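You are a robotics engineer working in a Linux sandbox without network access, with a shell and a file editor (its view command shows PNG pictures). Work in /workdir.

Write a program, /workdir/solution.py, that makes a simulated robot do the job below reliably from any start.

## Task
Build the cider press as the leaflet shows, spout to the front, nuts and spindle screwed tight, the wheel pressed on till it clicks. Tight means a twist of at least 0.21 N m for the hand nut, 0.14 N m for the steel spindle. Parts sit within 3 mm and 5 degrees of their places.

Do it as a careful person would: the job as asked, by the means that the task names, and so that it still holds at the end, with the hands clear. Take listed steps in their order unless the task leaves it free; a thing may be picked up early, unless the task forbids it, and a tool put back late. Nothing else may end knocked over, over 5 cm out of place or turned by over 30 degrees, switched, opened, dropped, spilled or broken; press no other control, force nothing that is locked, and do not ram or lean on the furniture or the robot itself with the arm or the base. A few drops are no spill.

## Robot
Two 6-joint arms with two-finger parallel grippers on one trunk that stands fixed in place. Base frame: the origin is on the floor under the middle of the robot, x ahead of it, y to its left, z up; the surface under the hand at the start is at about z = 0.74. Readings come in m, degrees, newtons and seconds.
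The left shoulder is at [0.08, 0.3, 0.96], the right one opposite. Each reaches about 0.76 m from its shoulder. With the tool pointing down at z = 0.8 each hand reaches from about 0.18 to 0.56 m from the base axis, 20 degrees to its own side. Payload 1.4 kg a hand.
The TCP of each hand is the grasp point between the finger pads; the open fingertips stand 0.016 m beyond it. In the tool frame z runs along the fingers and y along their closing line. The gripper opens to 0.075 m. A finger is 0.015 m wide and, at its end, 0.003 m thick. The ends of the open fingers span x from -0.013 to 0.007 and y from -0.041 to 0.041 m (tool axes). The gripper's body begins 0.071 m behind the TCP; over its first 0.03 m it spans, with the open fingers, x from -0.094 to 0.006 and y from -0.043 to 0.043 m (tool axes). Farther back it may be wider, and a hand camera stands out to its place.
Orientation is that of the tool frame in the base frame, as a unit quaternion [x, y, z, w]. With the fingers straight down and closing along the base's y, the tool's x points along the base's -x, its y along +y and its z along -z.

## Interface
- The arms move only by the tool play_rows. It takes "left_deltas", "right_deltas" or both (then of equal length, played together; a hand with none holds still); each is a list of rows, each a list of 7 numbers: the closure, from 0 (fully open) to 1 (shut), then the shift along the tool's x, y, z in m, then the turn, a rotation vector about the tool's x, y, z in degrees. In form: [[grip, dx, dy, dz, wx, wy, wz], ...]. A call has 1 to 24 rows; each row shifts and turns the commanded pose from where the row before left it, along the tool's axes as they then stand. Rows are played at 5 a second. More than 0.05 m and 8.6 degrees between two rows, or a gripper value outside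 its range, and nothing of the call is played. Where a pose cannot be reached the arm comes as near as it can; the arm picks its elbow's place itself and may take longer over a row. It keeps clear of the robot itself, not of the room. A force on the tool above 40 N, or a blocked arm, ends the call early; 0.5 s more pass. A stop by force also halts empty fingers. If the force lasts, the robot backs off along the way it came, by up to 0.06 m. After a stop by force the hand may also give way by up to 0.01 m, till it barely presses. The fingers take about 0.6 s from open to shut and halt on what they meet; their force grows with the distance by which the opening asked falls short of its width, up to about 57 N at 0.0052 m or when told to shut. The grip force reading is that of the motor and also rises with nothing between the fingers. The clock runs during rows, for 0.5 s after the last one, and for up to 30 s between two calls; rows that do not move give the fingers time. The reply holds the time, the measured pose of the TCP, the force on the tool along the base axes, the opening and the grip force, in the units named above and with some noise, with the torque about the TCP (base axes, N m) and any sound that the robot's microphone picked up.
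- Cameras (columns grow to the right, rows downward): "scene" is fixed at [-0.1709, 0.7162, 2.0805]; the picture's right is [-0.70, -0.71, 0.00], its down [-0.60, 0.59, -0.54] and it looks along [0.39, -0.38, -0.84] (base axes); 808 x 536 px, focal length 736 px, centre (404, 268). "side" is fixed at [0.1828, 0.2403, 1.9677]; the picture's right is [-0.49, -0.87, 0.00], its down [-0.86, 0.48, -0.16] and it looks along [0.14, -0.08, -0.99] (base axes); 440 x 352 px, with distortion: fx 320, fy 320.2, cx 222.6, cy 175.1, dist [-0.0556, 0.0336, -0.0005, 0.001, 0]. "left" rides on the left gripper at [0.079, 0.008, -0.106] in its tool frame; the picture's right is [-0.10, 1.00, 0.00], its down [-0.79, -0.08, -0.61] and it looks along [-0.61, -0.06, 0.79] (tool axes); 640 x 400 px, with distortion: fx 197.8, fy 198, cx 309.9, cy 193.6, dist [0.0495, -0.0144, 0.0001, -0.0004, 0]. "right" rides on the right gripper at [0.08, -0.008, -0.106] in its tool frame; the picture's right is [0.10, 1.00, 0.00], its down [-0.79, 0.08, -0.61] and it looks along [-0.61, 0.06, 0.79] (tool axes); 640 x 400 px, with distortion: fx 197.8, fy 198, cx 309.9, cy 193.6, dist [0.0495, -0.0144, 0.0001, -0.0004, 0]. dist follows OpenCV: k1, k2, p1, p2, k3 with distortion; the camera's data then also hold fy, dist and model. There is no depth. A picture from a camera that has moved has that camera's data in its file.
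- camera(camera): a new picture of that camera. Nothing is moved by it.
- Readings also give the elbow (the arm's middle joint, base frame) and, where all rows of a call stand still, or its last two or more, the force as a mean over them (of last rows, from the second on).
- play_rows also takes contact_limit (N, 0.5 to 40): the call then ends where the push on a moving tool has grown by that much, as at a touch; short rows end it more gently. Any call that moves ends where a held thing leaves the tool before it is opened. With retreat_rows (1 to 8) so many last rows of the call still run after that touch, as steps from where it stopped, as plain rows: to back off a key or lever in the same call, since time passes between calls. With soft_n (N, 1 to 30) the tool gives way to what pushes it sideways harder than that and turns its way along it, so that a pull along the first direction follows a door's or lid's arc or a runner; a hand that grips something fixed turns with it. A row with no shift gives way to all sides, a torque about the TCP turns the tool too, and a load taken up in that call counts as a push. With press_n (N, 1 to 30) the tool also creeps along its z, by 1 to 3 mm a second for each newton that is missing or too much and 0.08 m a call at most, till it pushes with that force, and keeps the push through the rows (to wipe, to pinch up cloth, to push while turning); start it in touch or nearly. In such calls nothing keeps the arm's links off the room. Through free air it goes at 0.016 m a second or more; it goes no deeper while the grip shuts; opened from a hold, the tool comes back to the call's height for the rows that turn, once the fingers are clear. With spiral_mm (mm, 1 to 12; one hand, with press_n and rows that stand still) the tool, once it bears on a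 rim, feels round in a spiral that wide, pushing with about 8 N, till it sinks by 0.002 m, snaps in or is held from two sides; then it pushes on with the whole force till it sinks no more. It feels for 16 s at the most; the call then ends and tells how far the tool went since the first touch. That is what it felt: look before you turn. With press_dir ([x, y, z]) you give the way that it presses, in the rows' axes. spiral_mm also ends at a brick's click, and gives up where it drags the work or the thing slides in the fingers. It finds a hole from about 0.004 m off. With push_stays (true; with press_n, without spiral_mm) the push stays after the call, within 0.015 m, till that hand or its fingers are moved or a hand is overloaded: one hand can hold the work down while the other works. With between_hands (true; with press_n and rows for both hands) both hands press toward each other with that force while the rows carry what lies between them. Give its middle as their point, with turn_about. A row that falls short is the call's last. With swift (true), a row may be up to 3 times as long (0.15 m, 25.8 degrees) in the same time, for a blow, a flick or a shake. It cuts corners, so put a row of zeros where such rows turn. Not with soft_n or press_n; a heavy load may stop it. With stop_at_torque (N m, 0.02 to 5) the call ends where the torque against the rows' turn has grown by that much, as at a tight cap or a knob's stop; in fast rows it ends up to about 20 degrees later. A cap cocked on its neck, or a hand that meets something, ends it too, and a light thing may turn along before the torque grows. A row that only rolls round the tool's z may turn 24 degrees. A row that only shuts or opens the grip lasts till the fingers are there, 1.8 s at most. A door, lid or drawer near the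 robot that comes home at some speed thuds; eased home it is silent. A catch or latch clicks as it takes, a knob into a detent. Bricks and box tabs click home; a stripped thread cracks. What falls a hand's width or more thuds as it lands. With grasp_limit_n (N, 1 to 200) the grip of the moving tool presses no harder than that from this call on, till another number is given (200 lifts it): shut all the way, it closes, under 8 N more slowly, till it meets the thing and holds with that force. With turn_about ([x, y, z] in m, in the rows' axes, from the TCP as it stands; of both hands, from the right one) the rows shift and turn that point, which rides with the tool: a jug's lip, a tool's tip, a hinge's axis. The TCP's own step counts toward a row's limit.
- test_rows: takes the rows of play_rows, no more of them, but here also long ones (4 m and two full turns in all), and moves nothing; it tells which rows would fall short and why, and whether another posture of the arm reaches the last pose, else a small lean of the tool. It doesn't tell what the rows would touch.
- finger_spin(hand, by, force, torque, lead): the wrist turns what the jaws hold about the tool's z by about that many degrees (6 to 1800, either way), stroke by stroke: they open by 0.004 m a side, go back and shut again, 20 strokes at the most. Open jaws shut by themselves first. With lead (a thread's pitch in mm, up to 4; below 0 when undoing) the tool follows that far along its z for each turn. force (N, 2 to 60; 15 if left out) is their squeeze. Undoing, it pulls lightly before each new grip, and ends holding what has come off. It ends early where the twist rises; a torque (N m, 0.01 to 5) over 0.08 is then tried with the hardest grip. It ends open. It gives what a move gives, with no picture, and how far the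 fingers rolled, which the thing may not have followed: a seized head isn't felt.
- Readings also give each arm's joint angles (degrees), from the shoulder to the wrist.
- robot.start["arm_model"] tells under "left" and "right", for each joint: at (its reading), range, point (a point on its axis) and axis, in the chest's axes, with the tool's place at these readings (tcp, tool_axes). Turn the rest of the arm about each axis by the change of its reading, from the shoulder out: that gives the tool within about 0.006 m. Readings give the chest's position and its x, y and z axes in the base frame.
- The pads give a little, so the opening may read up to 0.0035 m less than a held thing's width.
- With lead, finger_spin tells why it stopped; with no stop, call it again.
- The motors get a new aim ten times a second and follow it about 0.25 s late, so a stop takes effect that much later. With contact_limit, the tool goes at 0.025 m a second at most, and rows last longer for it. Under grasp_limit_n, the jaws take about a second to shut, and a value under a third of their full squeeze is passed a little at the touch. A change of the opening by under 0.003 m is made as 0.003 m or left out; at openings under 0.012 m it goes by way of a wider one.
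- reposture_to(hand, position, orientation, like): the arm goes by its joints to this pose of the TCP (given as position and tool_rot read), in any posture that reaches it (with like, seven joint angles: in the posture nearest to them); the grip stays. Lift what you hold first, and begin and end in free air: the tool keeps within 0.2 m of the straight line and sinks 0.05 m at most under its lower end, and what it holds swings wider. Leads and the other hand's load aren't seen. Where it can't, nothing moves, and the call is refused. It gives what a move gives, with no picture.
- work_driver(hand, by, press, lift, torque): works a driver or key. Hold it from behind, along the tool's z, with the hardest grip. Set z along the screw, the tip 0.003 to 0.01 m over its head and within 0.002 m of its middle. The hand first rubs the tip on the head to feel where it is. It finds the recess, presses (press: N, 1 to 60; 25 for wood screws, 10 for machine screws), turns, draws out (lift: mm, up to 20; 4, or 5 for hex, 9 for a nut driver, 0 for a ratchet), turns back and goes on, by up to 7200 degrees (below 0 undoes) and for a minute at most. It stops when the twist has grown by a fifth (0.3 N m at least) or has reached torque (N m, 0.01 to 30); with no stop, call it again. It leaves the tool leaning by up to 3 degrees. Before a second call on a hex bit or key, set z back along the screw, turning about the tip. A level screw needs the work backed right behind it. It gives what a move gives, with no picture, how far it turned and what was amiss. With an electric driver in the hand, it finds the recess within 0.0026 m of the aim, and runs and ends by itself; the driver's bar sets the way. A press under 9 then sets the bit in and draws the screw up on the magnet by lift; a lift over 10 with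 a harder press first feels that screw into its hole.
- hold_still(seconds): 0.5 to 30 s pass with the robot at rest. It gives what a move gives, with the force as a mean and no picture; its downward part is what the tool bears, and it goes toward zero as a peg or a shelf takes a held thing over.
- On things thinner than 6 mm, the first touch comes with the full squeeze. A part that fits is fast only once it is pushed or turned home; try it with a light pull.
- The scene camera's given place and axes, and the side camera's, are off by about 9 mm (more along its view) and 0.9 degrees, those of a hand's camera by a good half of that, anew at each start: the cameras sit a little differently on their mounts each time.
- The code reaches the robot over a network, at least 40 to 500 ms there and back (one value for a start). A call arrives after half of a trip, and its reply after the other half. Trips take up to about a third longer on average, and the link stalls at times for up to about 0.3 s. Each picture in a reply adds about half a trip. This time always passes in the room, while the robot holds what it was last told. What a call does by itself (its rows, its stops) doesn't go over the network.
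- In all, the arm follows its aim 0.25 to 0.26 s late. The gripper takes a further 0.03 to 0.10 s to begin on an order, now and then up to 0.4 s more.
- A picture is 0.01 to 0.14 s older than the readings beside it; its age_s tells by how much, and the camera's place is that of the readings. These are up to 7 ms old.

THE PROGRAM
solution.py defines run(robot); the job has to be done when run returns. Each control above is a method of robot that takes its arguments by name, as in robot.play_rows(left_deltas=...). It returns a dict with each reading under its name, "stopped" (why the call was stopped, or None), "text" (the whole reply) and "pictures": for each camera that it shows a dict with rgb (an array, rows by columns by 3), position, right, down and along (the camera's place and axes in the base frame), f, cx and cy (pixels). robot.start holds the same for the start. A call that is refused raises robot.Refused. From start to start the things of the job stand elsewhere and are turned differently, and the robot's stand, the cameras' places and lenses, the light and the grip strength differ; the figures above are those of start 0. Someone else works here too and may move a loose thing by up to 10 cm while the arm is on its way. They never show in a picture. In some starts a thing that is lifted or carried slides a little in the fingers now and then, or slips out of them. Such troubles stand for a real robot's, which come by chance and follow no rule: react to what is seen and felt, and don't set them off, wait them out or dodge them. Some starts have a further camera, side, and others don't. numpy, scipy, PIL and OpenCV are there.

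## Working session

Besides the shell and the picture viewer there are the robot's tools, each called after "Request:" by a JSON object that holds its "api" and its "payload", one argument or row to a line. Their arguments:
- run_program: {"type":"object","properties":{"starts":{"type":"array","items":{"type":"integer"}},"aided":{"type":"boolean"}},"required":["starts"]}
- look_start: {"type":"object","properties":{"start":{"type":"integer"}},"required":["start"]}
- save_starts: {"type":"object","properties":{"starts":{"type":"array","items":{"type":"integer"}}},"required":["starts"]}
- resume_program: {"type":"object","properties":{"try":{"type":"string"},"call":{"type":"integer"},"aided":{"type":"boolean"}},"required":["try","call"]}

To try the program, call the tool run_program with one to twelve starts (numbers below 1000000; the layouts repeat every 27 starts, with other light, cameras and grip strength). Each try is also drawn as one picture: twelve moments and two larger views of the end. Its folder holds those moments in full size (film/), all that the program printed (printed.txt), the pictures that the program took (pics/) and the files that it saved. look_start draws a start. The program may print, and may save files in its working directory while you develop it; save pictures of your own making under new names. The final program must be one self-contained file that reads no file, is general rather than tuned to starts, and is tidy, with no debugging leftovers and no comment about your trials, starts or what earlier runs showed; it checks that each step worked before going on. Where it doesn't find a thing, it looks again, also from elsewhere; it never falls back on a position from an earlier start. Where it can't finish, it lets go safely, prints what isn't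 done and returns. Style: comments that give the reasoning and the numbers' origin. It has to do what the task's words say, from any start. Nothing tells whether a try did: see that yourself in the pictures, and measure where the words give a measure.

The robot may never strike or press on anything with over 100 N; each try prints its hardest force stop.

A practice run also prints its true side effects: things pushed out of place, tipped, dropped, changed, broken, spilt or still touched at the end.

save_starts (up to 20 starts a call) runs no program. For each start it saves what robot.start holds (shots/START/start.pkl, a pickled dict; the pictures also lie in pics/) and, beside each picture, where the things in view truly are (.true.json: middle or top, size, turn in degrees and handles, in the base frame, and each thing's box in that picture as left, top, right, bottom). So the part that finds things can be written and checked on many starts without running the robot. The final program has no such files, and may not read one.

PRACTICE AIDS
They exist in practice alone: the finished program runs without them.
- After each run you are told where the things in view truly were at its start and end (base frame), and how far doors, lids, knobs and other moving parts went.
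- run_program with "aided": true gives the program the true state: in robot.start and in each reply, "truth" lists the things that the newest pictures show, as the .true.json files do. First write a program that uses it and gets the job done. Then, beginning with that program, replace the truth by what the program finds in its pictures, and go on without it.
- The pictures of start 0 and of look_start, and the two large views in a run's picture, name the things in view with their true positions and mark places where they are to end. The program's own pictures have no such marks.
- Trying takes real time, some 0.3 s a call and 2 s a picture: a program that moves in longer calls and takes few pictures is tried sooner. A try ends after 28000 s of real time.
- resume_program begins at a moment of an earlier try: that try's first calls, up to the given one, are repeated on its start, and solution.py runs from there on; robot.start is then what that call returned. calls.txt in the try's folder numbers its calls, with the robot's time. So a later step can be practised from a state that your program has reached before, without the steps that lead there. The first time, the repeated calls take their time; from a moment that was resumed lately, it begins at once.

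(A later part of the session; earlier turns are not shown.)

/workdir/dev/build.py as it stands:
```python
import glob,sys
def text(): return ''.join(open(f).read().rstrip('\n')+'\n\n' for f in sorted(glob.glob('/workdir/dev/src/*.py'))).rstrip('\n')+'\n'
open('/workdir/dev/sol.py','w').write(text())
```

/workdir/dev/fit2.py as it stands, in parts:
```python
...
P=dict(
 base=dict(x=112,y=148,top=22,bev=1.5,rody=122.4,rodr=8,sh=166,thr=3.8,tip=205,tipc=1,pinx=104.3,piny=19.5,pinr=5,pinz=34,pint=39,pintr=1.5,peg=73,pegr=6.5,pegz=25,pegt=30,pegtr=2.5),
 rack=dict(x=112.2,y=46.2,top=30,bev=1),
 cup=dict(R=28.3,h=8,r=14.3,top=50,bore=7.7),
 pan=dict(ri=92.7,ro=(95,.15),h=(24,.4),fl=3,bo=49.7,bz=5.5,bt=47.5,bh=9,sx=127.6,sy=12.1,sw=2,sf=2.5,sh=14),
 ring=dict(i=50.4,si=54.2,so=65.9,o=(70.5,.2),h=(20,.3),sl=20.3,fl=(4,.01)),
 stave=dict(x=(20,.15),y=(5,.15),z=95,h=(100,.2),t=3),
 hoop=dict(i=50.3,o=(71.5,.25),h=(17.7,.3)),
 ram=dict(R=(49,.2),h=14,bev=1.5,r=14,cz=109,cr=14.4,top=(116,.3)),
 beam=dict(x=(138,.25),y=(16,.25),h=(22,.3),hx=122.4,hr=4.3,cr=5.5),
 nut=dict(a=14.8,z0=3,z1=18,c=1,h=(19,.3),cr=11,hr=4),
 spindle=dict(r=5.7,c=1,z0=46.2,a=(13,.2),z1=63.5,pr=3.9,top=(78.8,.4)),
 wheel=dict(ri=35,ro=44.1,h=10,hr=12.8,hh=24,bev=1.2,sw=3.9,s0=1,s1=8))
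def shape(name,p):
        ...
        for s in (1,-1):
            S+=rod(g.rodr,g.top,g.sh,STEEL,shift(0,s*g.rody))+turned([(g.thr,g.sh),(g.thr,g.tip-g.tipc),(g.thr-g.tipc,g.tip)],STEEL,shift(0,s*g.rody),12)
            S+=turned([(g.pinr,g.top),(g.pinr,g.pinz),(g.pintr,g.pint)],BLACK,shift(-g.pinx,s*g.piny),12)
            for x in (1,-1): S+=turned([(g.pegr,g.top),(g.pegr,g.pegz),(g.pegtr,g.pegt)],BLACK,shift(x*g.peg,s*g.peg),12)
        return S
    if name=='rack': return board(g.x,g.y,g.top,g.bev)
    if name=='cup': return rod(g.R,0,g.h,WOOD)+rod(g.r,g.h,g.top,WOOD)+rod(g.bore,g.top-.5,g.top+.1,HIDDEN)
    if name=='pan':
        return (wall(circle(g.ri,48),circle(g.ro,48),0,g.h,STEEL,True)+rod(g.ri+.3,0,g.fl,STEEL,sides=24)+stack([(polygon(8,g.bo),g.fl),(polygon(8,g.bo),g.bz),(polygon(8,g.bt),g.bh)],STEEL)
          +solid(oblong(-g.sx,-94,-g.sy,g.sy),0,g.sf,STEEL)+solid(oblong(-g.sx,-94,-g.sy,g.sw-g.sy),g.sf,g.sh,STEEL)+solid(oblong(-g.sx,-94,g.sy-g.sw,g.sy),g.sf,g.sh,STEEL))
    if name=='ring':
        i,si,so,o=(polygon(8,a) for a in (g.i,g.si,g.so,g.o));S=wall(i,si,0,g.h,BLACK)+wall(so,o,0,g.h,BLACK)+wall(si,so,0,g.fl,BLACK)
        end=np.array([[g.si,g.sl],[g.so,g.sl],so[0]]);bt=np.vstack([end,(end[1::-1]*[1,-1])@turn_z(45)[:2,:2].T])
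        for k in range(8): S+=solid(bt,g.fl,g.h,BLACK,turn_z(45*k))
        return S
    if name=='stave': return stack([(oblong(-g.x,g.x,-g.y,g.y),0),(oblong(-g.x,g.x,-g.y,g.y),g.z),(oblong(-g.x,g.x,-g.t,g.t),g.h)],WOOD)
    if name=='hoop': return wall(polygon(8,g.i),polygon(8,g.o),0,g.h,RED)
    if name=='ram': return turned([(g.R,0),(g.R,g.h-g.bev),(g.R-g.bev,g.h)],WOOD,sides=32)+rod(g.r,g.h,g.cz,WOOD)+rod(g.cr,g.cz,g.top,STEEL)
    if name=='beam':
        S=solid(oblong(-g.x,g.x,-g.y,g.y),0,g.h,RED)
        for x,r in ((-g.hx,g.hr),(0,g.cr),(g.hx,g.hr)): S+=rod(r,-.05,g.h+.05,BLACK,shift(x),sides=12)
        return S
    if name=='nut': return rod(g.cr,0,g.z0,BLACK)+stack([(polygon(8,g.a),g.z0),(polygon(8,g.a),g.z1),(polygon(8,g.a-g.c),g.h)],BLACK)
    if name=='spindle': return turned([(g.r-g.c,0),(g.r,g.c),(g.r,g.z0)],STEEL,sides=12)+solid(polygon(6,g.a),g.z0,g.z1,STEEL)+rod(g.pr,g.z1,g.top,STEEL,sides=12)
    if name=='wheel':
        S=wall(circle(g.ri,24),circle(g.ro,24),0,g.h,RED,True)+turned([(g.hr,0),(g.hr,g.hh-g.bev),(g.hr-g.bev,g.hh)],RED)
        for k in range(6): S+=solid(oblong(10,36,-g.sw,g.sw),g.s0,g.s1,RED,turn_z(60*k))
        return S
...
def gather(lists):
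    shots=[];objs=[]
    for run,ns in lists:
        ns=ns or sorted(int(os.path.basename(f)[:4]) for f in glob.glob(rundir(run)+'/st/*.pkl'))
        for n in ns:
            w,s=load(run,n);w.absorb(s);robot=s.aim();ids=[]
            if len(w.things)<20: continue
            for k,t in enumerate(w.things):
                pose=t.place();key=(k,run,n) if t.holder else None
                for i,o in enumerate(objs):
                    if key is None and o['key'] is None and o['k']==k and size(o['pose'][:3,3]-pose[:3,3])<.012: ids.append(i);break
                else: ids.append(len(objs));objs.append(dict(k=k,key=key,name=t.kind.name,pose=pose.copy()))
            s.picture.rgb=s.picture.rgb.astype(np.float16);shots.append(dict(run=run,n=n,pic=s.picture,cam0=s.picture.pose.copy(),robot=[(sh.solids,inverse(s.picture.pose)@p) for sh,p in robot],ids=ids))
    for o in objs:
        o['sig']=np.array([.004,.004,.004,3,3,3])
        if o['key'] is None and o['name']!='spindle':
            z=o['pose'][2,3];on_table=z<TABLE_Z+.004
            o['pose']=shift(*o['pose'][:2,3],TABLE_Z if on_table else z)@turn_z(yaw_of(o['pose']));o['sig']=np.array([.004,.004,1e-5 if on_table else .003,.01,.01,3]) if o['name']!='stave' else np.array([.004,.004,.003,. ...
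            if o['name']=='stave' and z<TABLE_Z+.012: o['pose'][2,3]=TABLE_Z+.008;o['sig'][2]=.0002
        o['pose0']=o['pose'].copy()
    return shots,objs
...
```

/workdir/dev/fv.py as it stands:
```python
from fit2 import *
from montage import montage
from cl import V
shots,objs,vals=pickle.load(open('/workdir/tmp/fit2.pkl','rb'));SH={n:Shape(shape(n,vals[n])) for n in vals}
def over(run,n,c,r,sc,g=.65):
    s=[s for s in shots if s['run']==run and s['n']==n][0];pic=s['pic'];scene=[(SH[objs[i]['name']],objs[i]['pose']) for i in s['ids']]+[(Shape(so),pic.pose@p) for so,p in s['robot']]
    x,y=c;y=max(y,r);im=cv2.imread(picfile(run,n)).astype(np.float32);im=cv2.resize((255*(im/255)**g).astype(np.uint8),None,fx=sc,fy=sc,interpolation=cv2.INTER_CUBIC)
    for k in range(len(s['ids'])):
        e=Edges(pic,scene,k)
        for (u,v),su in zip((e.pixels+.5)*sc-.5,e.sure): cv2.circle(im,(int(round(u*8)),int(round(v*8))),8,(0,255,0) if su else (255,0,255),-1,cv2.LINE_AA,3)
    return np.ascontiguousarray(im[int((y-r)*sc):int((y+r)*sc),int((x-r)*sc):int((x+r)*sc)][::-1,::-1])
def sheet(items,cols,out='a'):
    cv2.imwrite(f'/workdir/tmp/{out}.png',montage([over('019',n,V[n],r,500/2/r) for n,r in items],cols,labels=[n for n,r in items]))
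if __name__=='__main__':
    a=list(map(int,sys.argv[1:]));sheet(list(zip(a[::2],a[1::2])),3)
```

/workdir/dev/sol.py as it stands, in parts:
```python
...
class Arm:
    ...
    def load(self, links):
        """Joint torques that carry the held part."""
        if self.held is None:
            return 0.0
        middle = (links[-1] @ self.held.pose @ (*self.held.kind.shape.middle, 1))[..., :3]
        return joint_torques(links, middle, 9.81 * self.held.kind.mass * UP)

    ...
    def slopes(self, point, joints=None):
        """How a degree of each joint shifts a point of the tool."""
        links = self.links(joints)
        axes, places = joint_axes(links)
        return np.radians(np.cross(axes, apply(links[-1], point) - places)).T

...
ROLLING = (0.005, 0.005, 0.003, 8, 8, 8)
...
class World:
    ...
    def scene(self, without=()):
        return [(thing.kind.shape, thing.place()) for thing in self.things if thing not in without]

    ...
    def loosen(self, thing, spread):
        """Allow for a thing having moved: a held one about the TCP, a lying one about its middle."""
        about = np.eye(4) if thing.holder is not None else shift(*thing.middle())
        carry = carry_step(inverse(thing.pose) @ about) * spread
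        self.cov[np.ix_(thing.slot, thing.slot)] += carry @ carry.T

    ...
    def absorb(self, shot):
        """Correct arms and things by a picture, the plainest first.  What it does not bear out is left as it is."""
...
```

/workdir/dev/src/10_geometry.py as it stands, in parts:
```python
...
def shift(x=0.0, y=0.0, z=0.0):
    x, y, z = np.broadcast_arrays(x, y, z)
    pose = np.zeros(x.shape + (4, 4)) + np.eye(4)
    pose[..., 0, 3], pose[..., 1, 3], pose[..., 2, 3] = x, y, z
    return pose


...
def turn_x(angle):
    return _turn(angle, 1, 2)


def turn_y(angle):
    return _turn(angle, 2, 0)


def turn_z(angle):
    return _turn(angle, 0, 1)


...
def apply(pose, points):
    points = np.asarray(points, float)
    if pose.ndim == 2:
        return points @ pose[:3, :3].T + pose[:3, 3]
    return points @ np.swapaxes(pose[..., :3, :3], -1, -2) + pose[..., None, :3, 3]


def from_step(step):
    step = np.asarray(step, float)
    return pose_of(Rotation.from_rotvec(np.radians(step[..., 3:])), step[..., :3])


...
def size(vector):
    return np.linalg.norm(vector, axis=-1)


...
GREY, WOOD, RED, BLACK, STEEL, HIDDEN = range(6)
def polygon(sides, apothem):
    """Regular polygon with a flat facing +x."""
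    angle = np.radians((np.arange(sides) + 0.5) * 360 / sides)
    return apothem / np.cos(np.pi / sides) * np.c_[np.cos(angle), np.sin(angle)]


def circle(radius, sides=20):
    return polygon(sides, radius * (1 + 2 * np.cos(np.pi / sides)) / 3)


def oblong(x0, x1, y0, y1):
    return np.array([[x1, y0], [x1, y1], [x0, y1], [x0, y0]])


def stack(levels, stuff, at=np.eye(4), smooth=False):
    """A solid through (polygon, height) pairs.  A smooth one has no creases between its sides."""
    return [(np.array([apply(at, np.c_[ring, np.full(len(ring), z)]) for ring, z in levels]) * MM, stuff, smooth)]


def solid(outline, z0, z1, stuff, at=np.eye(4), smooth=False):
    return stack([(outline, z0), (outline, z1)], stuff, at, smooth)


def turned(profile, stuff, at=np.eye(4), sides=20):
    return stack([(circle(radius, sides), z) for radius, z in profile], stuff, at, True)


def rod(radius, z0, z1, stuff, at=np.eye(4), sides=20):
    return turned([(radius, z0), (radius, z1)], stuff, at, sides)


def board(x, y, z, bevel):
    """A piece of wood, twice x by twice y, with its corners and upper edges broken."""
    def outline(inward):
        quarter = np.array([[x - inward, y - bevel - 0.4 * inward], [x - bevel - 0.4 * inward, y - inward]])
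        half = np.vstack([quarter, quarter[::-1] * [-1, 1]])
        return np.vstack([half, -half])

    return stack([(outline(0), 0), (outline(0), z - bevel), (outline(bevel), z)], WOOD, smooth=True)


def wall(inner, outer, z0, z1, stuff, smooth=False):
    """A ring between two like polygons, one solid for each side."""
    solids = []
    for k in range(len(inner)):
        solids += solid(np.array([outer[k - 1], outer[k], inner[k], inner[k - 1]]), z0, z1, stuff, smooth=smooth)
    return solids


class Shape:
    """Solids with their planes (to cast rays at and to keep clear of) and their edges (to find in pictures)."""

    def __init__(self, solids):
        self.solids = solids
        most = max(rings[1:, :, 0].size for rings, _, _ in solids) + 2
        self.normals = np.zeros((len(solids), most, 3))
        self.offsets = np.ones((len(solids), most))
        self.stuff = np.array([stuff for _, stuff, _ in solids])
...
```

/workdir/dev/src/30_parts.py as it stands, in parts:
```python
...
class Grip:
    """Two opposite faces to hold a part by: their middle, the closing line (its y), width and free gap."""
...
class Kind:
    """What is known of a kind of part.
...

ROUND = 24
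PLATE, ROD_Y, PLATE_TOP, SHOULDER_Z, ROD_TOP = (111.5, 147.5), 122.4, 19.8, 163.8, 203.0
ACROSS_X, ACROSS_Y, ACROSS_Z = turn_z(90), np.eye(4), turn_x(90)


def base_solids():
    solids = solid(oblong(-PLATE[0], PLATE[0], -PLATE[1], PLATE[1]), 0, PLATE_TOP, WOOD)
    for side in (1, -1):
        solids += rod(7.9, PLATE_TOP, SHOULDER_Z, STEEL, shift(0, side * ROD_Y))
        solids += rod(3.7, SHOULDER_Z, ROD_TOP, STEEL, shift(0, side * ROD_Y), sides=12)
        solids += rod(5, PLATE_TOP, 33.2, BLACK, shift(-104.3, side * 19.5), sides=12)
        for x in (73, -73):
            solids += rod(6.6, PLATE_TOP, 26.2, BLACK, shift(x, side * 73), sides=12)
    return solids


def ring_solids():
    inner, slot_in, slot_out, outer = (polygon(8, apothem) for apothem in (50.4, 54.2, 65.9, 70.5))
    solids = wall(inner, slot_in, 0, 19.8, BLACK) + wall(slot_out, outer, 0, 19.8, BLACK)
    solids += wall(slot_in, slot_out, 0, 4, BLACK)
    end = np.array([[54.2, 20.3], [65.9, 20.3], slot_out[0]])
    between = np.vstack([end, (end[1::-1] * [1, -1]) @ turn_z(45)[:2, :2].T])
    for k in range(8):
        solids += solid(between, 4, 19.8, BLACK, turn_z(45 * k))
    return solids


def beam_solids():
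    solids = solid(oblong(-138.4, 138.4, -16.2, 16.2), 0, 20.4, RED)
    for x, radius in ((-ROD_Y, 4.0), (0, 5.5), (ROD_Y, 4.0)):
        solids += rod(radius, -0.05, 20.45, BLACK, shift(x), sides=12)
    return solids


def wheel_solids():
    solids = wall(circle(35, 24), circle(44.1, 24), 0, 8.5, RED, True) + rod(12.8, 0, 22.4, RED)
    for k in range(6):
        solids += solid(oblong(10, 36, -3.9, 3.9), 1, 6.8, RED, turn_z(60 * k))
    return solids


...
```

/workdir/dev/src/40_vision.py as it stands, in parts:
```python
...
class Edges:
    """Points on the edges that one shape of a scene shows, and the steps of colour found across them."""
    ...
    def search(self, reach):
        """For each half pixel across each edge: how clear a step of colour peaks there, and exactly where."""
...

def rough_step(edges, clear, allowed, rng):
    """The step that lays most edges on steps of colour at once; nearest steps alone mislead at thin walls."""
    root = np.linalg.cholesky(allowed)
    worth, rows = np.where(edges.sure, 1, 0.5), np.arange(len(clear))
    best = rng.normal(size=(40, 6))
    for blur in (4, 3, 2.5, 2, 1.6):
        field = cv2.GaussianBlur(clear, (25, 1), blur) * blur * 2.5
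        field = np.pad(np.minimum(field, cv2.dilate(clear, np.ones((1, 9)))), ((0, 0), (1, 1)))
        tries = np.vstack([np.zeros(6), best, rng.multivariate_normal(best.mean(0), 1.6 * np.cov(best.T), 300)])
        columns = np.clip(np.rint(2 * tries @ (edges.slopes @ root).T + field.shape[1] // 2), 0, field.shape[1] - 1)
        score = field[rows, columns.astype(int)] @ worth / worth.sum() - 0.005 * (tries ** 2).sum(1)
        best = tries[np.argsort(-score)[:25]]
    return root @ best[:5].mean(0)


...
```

View /workdir/tmp/a.png

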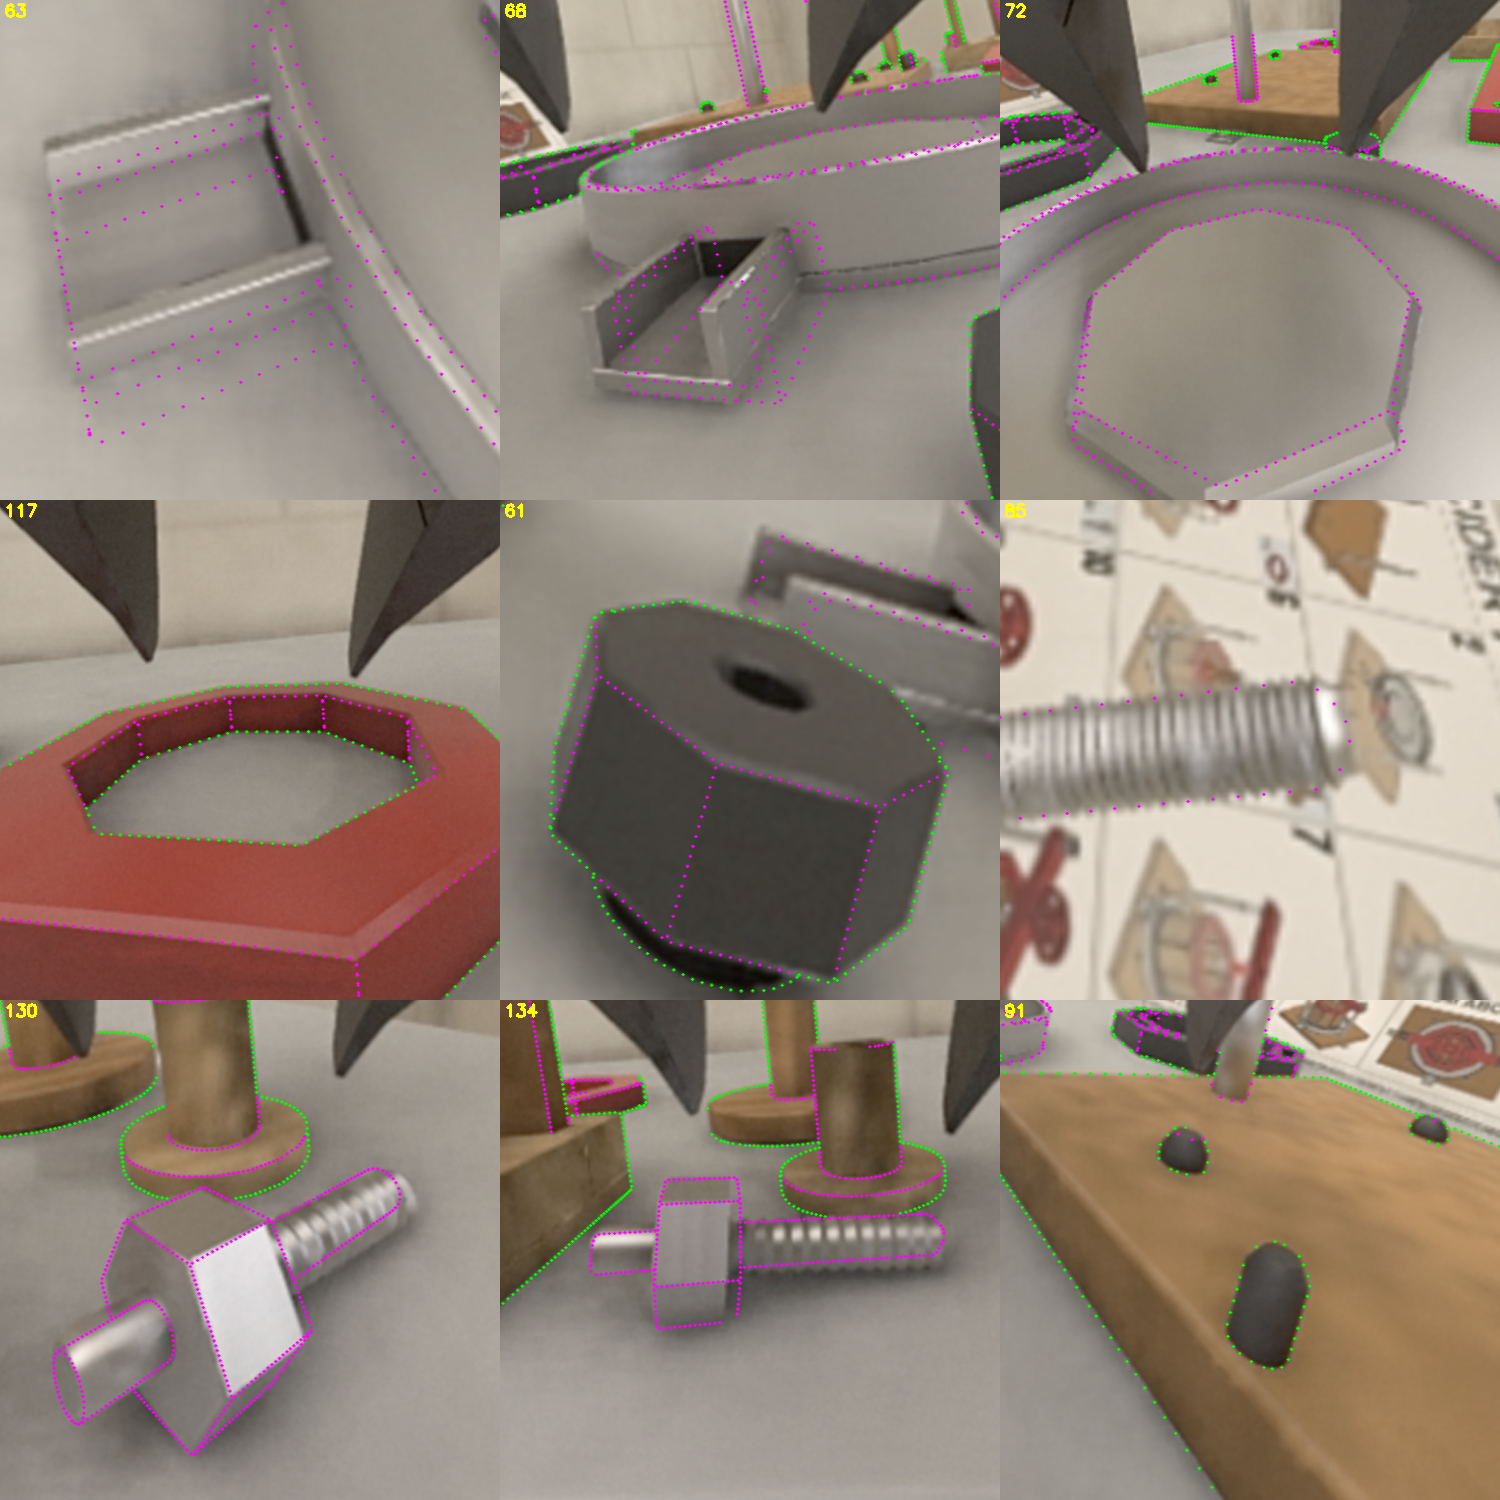

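```bash
cd /workdir; python - <<'E'
p='dev/src/40_vision.py';s=open(p).read()
a=s.index("def rough_step(")
s=s[:a]+'''def rough_step(moves, clear, worth, rng):
    """The step that lays most edges on steps of colour at once; nearest steps alone mislead at thin walls.

    A step is given in units of what is allowed, and `moves` tells how each unit moves each edge point.
    """
    rows = np.arange(len(clear))

    def scores(tries, blur):
        field = cv2.GaussianBlur(clear, (25, 1), blur) * blur * 2.5
        field = np.pad(np.minimum(field, cv2.dilate(clear, np.ones((1, 9)))), ((0, 0), (1, 1)))
        columns = np.clip(np.rint(2 * tries @ moves.T + field.shape[1] // 2), 0, field.shape[1] - 1)
        return field[rows, columns.astype(int)] @ worth

    best = rng.normal(size=(40, 6))
    for blur in (4, 3, 2.5, 2, 1.6):
        tries = np.vstack([np.zeros(6), best, rng.multivariate_normal(best.mean(0), 1.6 * np.cov(best.T), 300)])
        best = tries[np.argsort(0.005 * worth.sum() * (tries ** 2).sum(1) - scores(tries, blur))[:25]]
    # A direction that only a few points tell of (a spout's turn, a stave's swing) is lost in that search.
    best = best[:5].mean(0)
    for k in (5, 4, 3, 2, 1, 0, 1, 2, 3):
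        tries = np.tile(best, (142, 1))
        tries[1:, k] = np.linspace(-3.5, 3.5, 141)
        best = tries[np.argmax(scores(tries, 1.6) - 0.25 * tries[:, k] ** 2)]
    return best


class Match:
    """A shape of a scene matched to a picture, by a step in its own axes with the covariance `allowed`.

    `firm` and `pull` are the normal equations of that step; `share` is the part of its `points`
    outline points that the picture bears out.
    """

    def __init__(self, picture, scene, index, allowed, rng):
        self.points, self.share, self.step = 0, 0.0, np.zeros(6)
        shape, pose = scene[index]
        for first in (True, False):
            start = self.step
            edges = Edges(picture, scene[:index] + [(shape, pose @ from_step(start))] + scene[index + 1:], index)
            if edges.telling.sum() < 8:
                self.points = 0
                return
            # Six independent directions of the step, from the least to the most visible.
            worth, root = np.where(edges.sure, 1, 0.4), np.linalg.cholesky(allowed)
            root = root @ np.linalg.eigh((edges.slopes @ root).T * worth @ edges.slopes @ root)[1]
            moves = edges.slopes @ root
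            clear, places = edges.search(int(np.clip(3 * first * size(moves).max(), 4, 30)))
            if first:
                self.step = root @ rough_step(moves, clear, worth, rng)
            rows = np.arange(len(clear))
            for blur in (1.3, 1.0, 0.8, 0.7):
                misses = places - (edges.slopes @ (self.step - start))[:, None]
                nearest = (clear * np.exp(-0.5 * (misses / blur) ** 2)).argmax(1)
                misses, strength = misses[rows, nearest], clear[rows, nearest]
                weighted = edges.slopes.T * 2 * worth * strength / (1 + (misses / blur) ** 2) ** 2
                self.firm = weighted @ edges.slopes
                self.pull = weighted @ misses + self.firm @ self.step
                self.step = allowed @ np.linalg.solve(np.eye(6) + self.firm @ allowed, self.pull)
            found = (strength > 0.22) & (np.abs(misses) < 1.1)
            self.points, self.share = edges.telling.sum(), found[edges.telling].mean()
            if np.abs(edges.slopes @ self.step).max() < 2:
                break
        # Nothing is learned of a direction whose own points are hardly borne out: a third would be by chance.
        self.support = (worth * found) @ moves ** 2 / (worth @ moves ** 2 + 1e-9)
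        vague = root * np.clip(0.5 - self.support, 0, None) * 20
        eased = np.linalg.inv(np.eye(6) + self.firm @ vague @ vague.T)
        self.firm, self.pull = eased @ self.firm, eased @ self.pull
'''
open(p,'w').write(s)
p='dev/src/10_geometry.py';s=open(p).read()
s=s.replace('''with its corners and upper edges broken."""''','''with all its edges broken."""''')
s=s.replace("return stack([(outline(0), 0), (outline(0), z - bevel), (outline(bevel), z)], WOOD, smooth=True)","return stack([(outline(bevel), 0), (outline(0), bevel), (outline(0), z - bevel), (outline(bevel), z)], WOOD, smooth=True)")
a=s.index("def wall(");b=s.index("class Shape")
s=s[:a]+'''def wall(profile, stuff, outline=functools.partial(polygon, 8), smooth=False):
    """A ring with this (inner radius, outer radius, height) profile, one solid for each side."""
    rings = [(outline(inner), outline(outer), z) for inner, outer, z in profile]
    return [stack([(np.array([outer[k - 1], outer[k], inner[k], inner[k - 1]]), z) for inner, outer, z in rings],
                  stuff, smooth=smooth)[0] for k in range(len(rings[0][0]))]


def hoop(inner, outer, height, stuff, sides):
    return wall([(inner, outer, 0), (inner, outer, height)], stuff, functools.partial(circle, sides=sides), True)


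'''+s[b:]
open(p,'w').write(s)
p='dev/src/30_parts.py';s=open(p).read()
a=s.index("ROUND = 24")
s=s[:a]+'''ROUND = 24
PLATE, PLATE_TOP, ROD_Y, SHOULDER_Z, ROD_TOP = (112, 147.5), 22, 122, 166, 205
PAN_FLOOR, BOSS_TOP, SLOT_FLOOR, RING_TOP, STAVE_TOP, RAM_TOP, BEAM_TOP = 3.6, 12, 4, 20, 100, 116, 22
ACROSS_X, ACROSS_Y, ACROSS_Z = turn_z(90), np.eye(4), turn_x(90)


def base_solids():
    solids = board(*PLATE, PLATE_TOP, 1.5)
    for side in (1, -1):
        solids += rod(8, PLATE_TOP, SHOULDER_Z, STEEL, shift(0, side * ROD_Y))
        solids += turned([(3.7, SHOULDER_Z), (3.7, ROD_TOP - 2), (2.6, ROD_TOP)], STEEL, shift(0, side * ROD_Y), 12)
        solids += turned([(5, PLATE_TOP), (5, 35), (2.5, 38.3)], BLACK, shift(-104.4, side * 19.5), 12)
        for x in (73, -73):
            solids += turned([(6.9, PLATE_TOP), (6.9, 26), (4, 31)], BLACK, shift(x, side * 73), 12)
    return solids


def ring_solids():
    inner, slot_in, slot_out, outer = 50.4, 54.5, 65.9, 70.4
    solids = []
    for low, high, top in ((inner, slot_in, RING_TOP), (slot_in, slot_out, SLOT_FLOOR), (slot_out, outer, RING_TOP)):
        solids += wall([(low, high, 0), (low, high, top)], BLACK)
    end = np.array([[slot_in, 20.3], [slot_out, 20.3], polygon(8, slot_out)[0]])
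    between = np.vstack([end, (end[1::-1] * [1, -1]) @ turn_z(45)[:2, :2].T])
    return solids + [solid(between, SLOT_FLOOR, RING_TOP, BLACK, turn_z(45 * k))[0] for k in range(8)]


def stave_solids(at=np.eye(4)):
    return stack([(oblong(-20, 20, -half, half), z) for half, z in ((5, 0), (5, 94), (3, STAVE_TOP))], WOOD, at)


def beam_solids():
    solids = solid(oblong(-138, 138, -16, 16), 0, BEAM_TOP, RED)
    for x, radius in ((-ROD_Y, 4.2), (0, 6), (ROD_Y, 4.2)):
        solids += rod(radius, -0.05, BEAM_TOP + 0.05, BLACK, shift(x), 12)
    return solids


def wheel_solids():
    solids = hoop(35, 44, 9, RED, 24) + turned([(13, 0), (13, 22.5), (12, 23.5)], RED)
    return solids + [solid(oblong(10, 36, -3.8, 3.8), 1, 7.2, RED, turn_z(60 * k))[0] for k in range(6)]


BASE = Kind("base", base_solids(), 1)
RACK = Kind("rack", board(112.3, 46.2, 30, 1), 2)
CUP = Kind("cup", rod(28.2, 0, 7, WOOD) + rod(14, 7, 49, WOOD) + rod(8, 48.5, 49.1, HIDDEN), ROUND)
BOWL = Kind("bowl", hoop(92.4, 94.8, 23.3, STEEL, 48) + rod(92.7, 0, PAN_FLOOR, STEEL, sides=24)
            + stack([(polygon(8, r), z) for r, z in ((49.7, PAN_FLOOR), (49.7, 8), (47, BOSS_TOP))], STEEL), 8)
SPOUT = Shape([solid(oblong(-127.5, -94, *across), *upward, STEEL)[0] for across, upward in
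               (((-12.5, 12.5), (0, 2)), ((-12.5, -10.2), (2, 14)), ((10.2, 12.5), (2, 14)))])
PAN = Kind("pan", BOWL.shape.solids + SPOUT.solids, 1, mass=0.2,
           grips=[Grip(apply(turn_z(a), (93.6, 0, 16)), turn_z(a + 90), 2.2, 8) for a in range(-150, 151, 15)])
RING = Kind("ring", ring_solids(), 8, [Grip((60.4, 0, 15), ACROSS_X, 20, 5)], mass=0.1)
STAVE = Kind("stave", stave_solids(), 2, mass=0.03, rise=32,
             grips=[Grip((0, 0, 86), ACROSS_Y, 10), Grip((0, 0, 88), ACROSS_X, 40, 3.5, cost=1.0)])
RACK_SLOTS = [shift(x, y, 8) for x in (-81, -27, 27, 81) for y in (-25, 25)]
FULL_RACK = Kind("rack of staves", RACK.shape.solids + [stave_solids(slot)[0] for slot in RACK_SLOTS], 2)
HOOP = Kind("hoop", wall([(50.4, 71.6, 0), (50.4, 71.6, 16), (51.8, 70.2, 17.5)], RED), 8,
            [Grip((61, 0, 12), ACROSS_X, 21.2)], mass=0.08)
RAM = Kind("ram", rod(48.7, 0, 14.5, WOOD, sides=32) + rod(14, 14.5, 108, WOOD) + rod(14.3, 108, RAM_TOP, STEEL), ROUND,
           [Grip((0, 0, 102), ACROSS_Y, 28, 8)], mass=0.1)
BEAM = Kind("beam", beam_solids(), 2, mass=0.2,
            grips=[Grip((x, 0, 12.5), ACROSS_Y, 32, cost=abs(x) / 50) for x in (0, -30, 30, -60, 60)]
            + [Grip((x, 0, 11), ACROSS_Z, 22, 5, cost=abs(x) / 50) for x in (-18, 18, -45, 45)])
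NUT = Kind("nut", rod(9, 0, 5.5, BLACK) + stack([(polygon(8, r), z) for r, z in ((14.9, 5.5), (14.9, 18), (13.5, 19))], BLACK),
           8, [Grip((0, 0, 13.5), ACROSS_X, 29.8, 6)], mass=0.02)
SPINDLE = Kind("spindle", turned([(4.3, 0), (5.7, 1.5), (5.7, 48)], STEEL, sides=12) + solid(polygon(6, 13), 48, 64.5, STEEL)
               + rod(4, 64.5, 78.7, STEEL, sides=12), 6,
               [Grip((0, 0, 56), ACROSS_X, 26, 8), Grip((0, 0, 56), ACROSS_Y, 30, 6, cost=0.5)], [turn_y(-81)], mass=0.06)
WHEEL = Kind("wheel", wheel_solids(), 6, mass=0.04,
             grips=[Grip((0, 0, 18), turn_z(a), 26) for a in (0, 15, 30, 45)])
'''
open(p,'w').write(s)
p='dev/fit2.py';s=open(p).read()
s=s.replace("wall(circle(g.ri,48),circle(g.ro,48),0,g.h,STEEL,True)","hoop(g.ri,g.ro,g.h,STEEL,48)").replace("wall(circle(g.ri,24),circle(g.ro,24),0,g.h,RED,True)","hoop(g.ri,g.ro,g.h,RED,24)")
s=s.replace("S=wall(i,si,0,g.h,BLACK)+wall(so,o,0,g.h,BLACK)+wall(si,so,0,g.fl,BLACK)","W=lambda a,b,h:wall([(a,b,0),(a,b,h)],BLACK);S=W(g.i,g.si,g.h)+W(g.so,g.o,g.h)+W(g.si,g.so,g.fl)")
s=s.replace("return wall(polygon(8,g.i),polygon(8,g.o),0,g.h,RED)","return wall([(g.i,g.o,0),(g.i,g.o,g.h-g.c),(g.i+g.ci,g.o-g.c,g.h)],RED)").replace("hoop=dict(i=50.3,","hoop=dict(c=(1.5,.5),ci=(1,.5),i=50.3,")
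s=s.replace("spindle=dict(r=5.7,c=1,z0=46.2,a=(13,.2),z1=63.5,","spindle=dict(r=(5.7,.15),c=(1.5,.3),z0=(48,.7),a=(13,.2),z1=(64.5,.7),").replace("top=22,bev=1.5","top=(22,.1),bev=1.5").replace("bz=5.5,bt=47.5,bh=9","bz=8,bt=47,bh=12").replace("z0=3,z1=18,c=1,h=(19,.3),cr=11","z0=5.5,z1=18,c=1.4,h=(19,.3),cr=9")
s=s.replace("w,s=load(run,n);w.absorb(s);robot","w,s=load(run,n)\n            for t in w.things: w.loosen(t,(.001,.001,0,0,0,3) if t.kind is PAN else np.array(ROLLING)*.4 if t.kind is SPINDLE else (0,)*6)\n            w.absorb(s);robot")
s=s.replace("        o['pose0']=o['pose'].copy()","        if o['name']=='pan' and o['key'] is None and on_table: o['pose']=shift(*o['pose'][:3,3])@turn_z(-90)\n        o['pose0']=o['pose'].copy()")
s=s.replace("ids.append(i);break","ids.append(i);o.update(pose=pose.copy()) if (run,n)==('019',130) and t.kind is SPINDLE else 0;break")
open(p,'w').write(s)
E
cd dev; python build.py; time python fit2.py new; python fv.py 63 62 68 100 72 125 117 125 142 64 123 64 130 100 134 100 91 100
```

```text
69 41
blur 2.5 step 1.63 base 79% rack 73% cup 50% pan 39% ring 61% stave 61% hoop 82% ram 60% beam 75% nut 52% spindle 34% wheel 43%
blur 2 step 1.50 base 91% rack 93% cup 84% pan 45% ring 75% stave 76% hoop 94% ram 79% beam 81% nut 85% spindle 42% wheel 85%
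blur 1.5 step 1.27 base 92% rack 95% cup 94% pan 49% ring 76% stave 78% hoop 95% ram 79% beam 82% nut 86% spindle 48% wheel 85%
blur 1.2 step 0.26 base 92% rack 95% cup 90% pan 54% ring 77% stave 79% hoop 95% ram 85% beam 83% nut 86% spindle 51% wheel 87%
blur 1 step 0.18 base 92% rack 95% cup 89% pan 58% ring 77% stave 80% hoop 95% ram 87% beam 83% nut 86% spindle 54% wheel 88%
blur 0.8 step 0.23 base 93% rack 95% cup 88% pan 61% ring 78% stave 81% hoop 95% ram 88% beam 83% nut 86% spindle 56% wheel 89%
base x=111.8 y=147.7 top=21.9 bev=1.9 rody=122.1 rodr=8.0 sh=165.3 thr=3.6 tip=204.7? tipc=1.4? pinx=104.5 piny=19.5 pinr=5.0 pinz=34.7 pint=38.1 pintr=2.9 peg=72.9 pegr=7.1 pegz=25.7 pegt=30.9 pegtr=4.2
rack x=112.0 y=46.0 top=29.4 bev=-0.2
cup R=28.3 h=6.9 r=14.1 top=49.1 bore=8.4?
pan ri=92.3 ro=94.8 h=23.0 fl=3.5 bo=49.6 bz=7.8? bt=47.3 bh=11.8 sx=127.7 sy=12.8 sw=2.5 sf=3.0 sh=13.0
ring i=50.5 si=54.9 so=66.0 o=70.4 h=19.9 sl=20.3 fl=4.0
stave x=20.0 y=5.1 z=93.2 h=99.7 t=3.8
hoop c=1.7 ci=1.7 i=50.4 o=71.6 h=17.4
ram R=48.4 h=14.8 bev=-0.1 r=13.9 cz=107.4 cr=14.2 top=115.5
beam x=138.1 y=16.1 h=22.0 hx=122.1 hr=4.0 cr=5.9
nut a=14.9 z0=5.8 z1=17.9 c=0.9 h=18.7 cr=9.3 hr=4.0?
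spindle r=5.7 c=1.6 z0=50.0 a=13.1 z1=64.5 pr=4.4 top=78.0
wheel ri=35.1 ro=44.1 h=9.1 hr=13.0 hh=23.3 bev=0.7 sw=3.8 s0=1.0 s1=7.3
base [502.8 101.6 740.0 | 0.0 -0.0 -0.0]; rack [331.7 -184.9 740.0 | 0.0 -0.0 89.9]; stave [356.8 -265.8 747.9 | 0.1 -0.2 90.0]; stave [306.8 -265.9 747.7 | -0.3 -0.2 90.1]; stave [356.5 -211.9 748.0 | 0.2 0.1 90.3]; stave [306.6 -211.8 747.9 | -0.1 -0.3 90.2]; stave [356.5 -157.9 748.0 | 0.0 0.1 90.0]; stave [306.5 -157.9 748.1 | -0.1 0.0 90.3]; stave [356.7 -103.8 748.0 | -0.0 -0.2 90.3]; stave [306.4 -104.0 748.0 | 0.0 -0.1 89.9]; beam [318.6 82.0 740.0 | -0.0 -0.0 86.5]; hoop [545.0 -155.5 740.0 | 0.0 -0.0 25.9]; ring [624.1 356.6 740.0 | -0.0 -0.0 29.7]; ram [468.6 -352.7 740.0 | 0.0 0.0 -0.4]; wheel [443.4 615.8 740.0 | -0.0 -0.0 11.4]; cup [367.6 -384.1 740.0 | -0.0 0.0 0.1]; nut [336.5 550.4 740.0 | 0.0 0.0 -0.7]; nut [399.5 282.2 740.0 | -0.0 0.0 23.4]; pan [397.8 406.3 740.0 | -0.0 -0.0 -90.1]; spindle [314.0 -401.5 745.1 | -55.2 -68.1 -62.3]; pan [504.2 100.8 762.4 | -0.0 0.0 -0.2]; ring [503.9 99.7 765.4 | -0.0 0.0 -0.1]; stave [563.7 98.5 769.9 | -0.1 -0.1 89.4]; 
real	1m2.981s
user	1m18.355s
sys	0m0.340s
```

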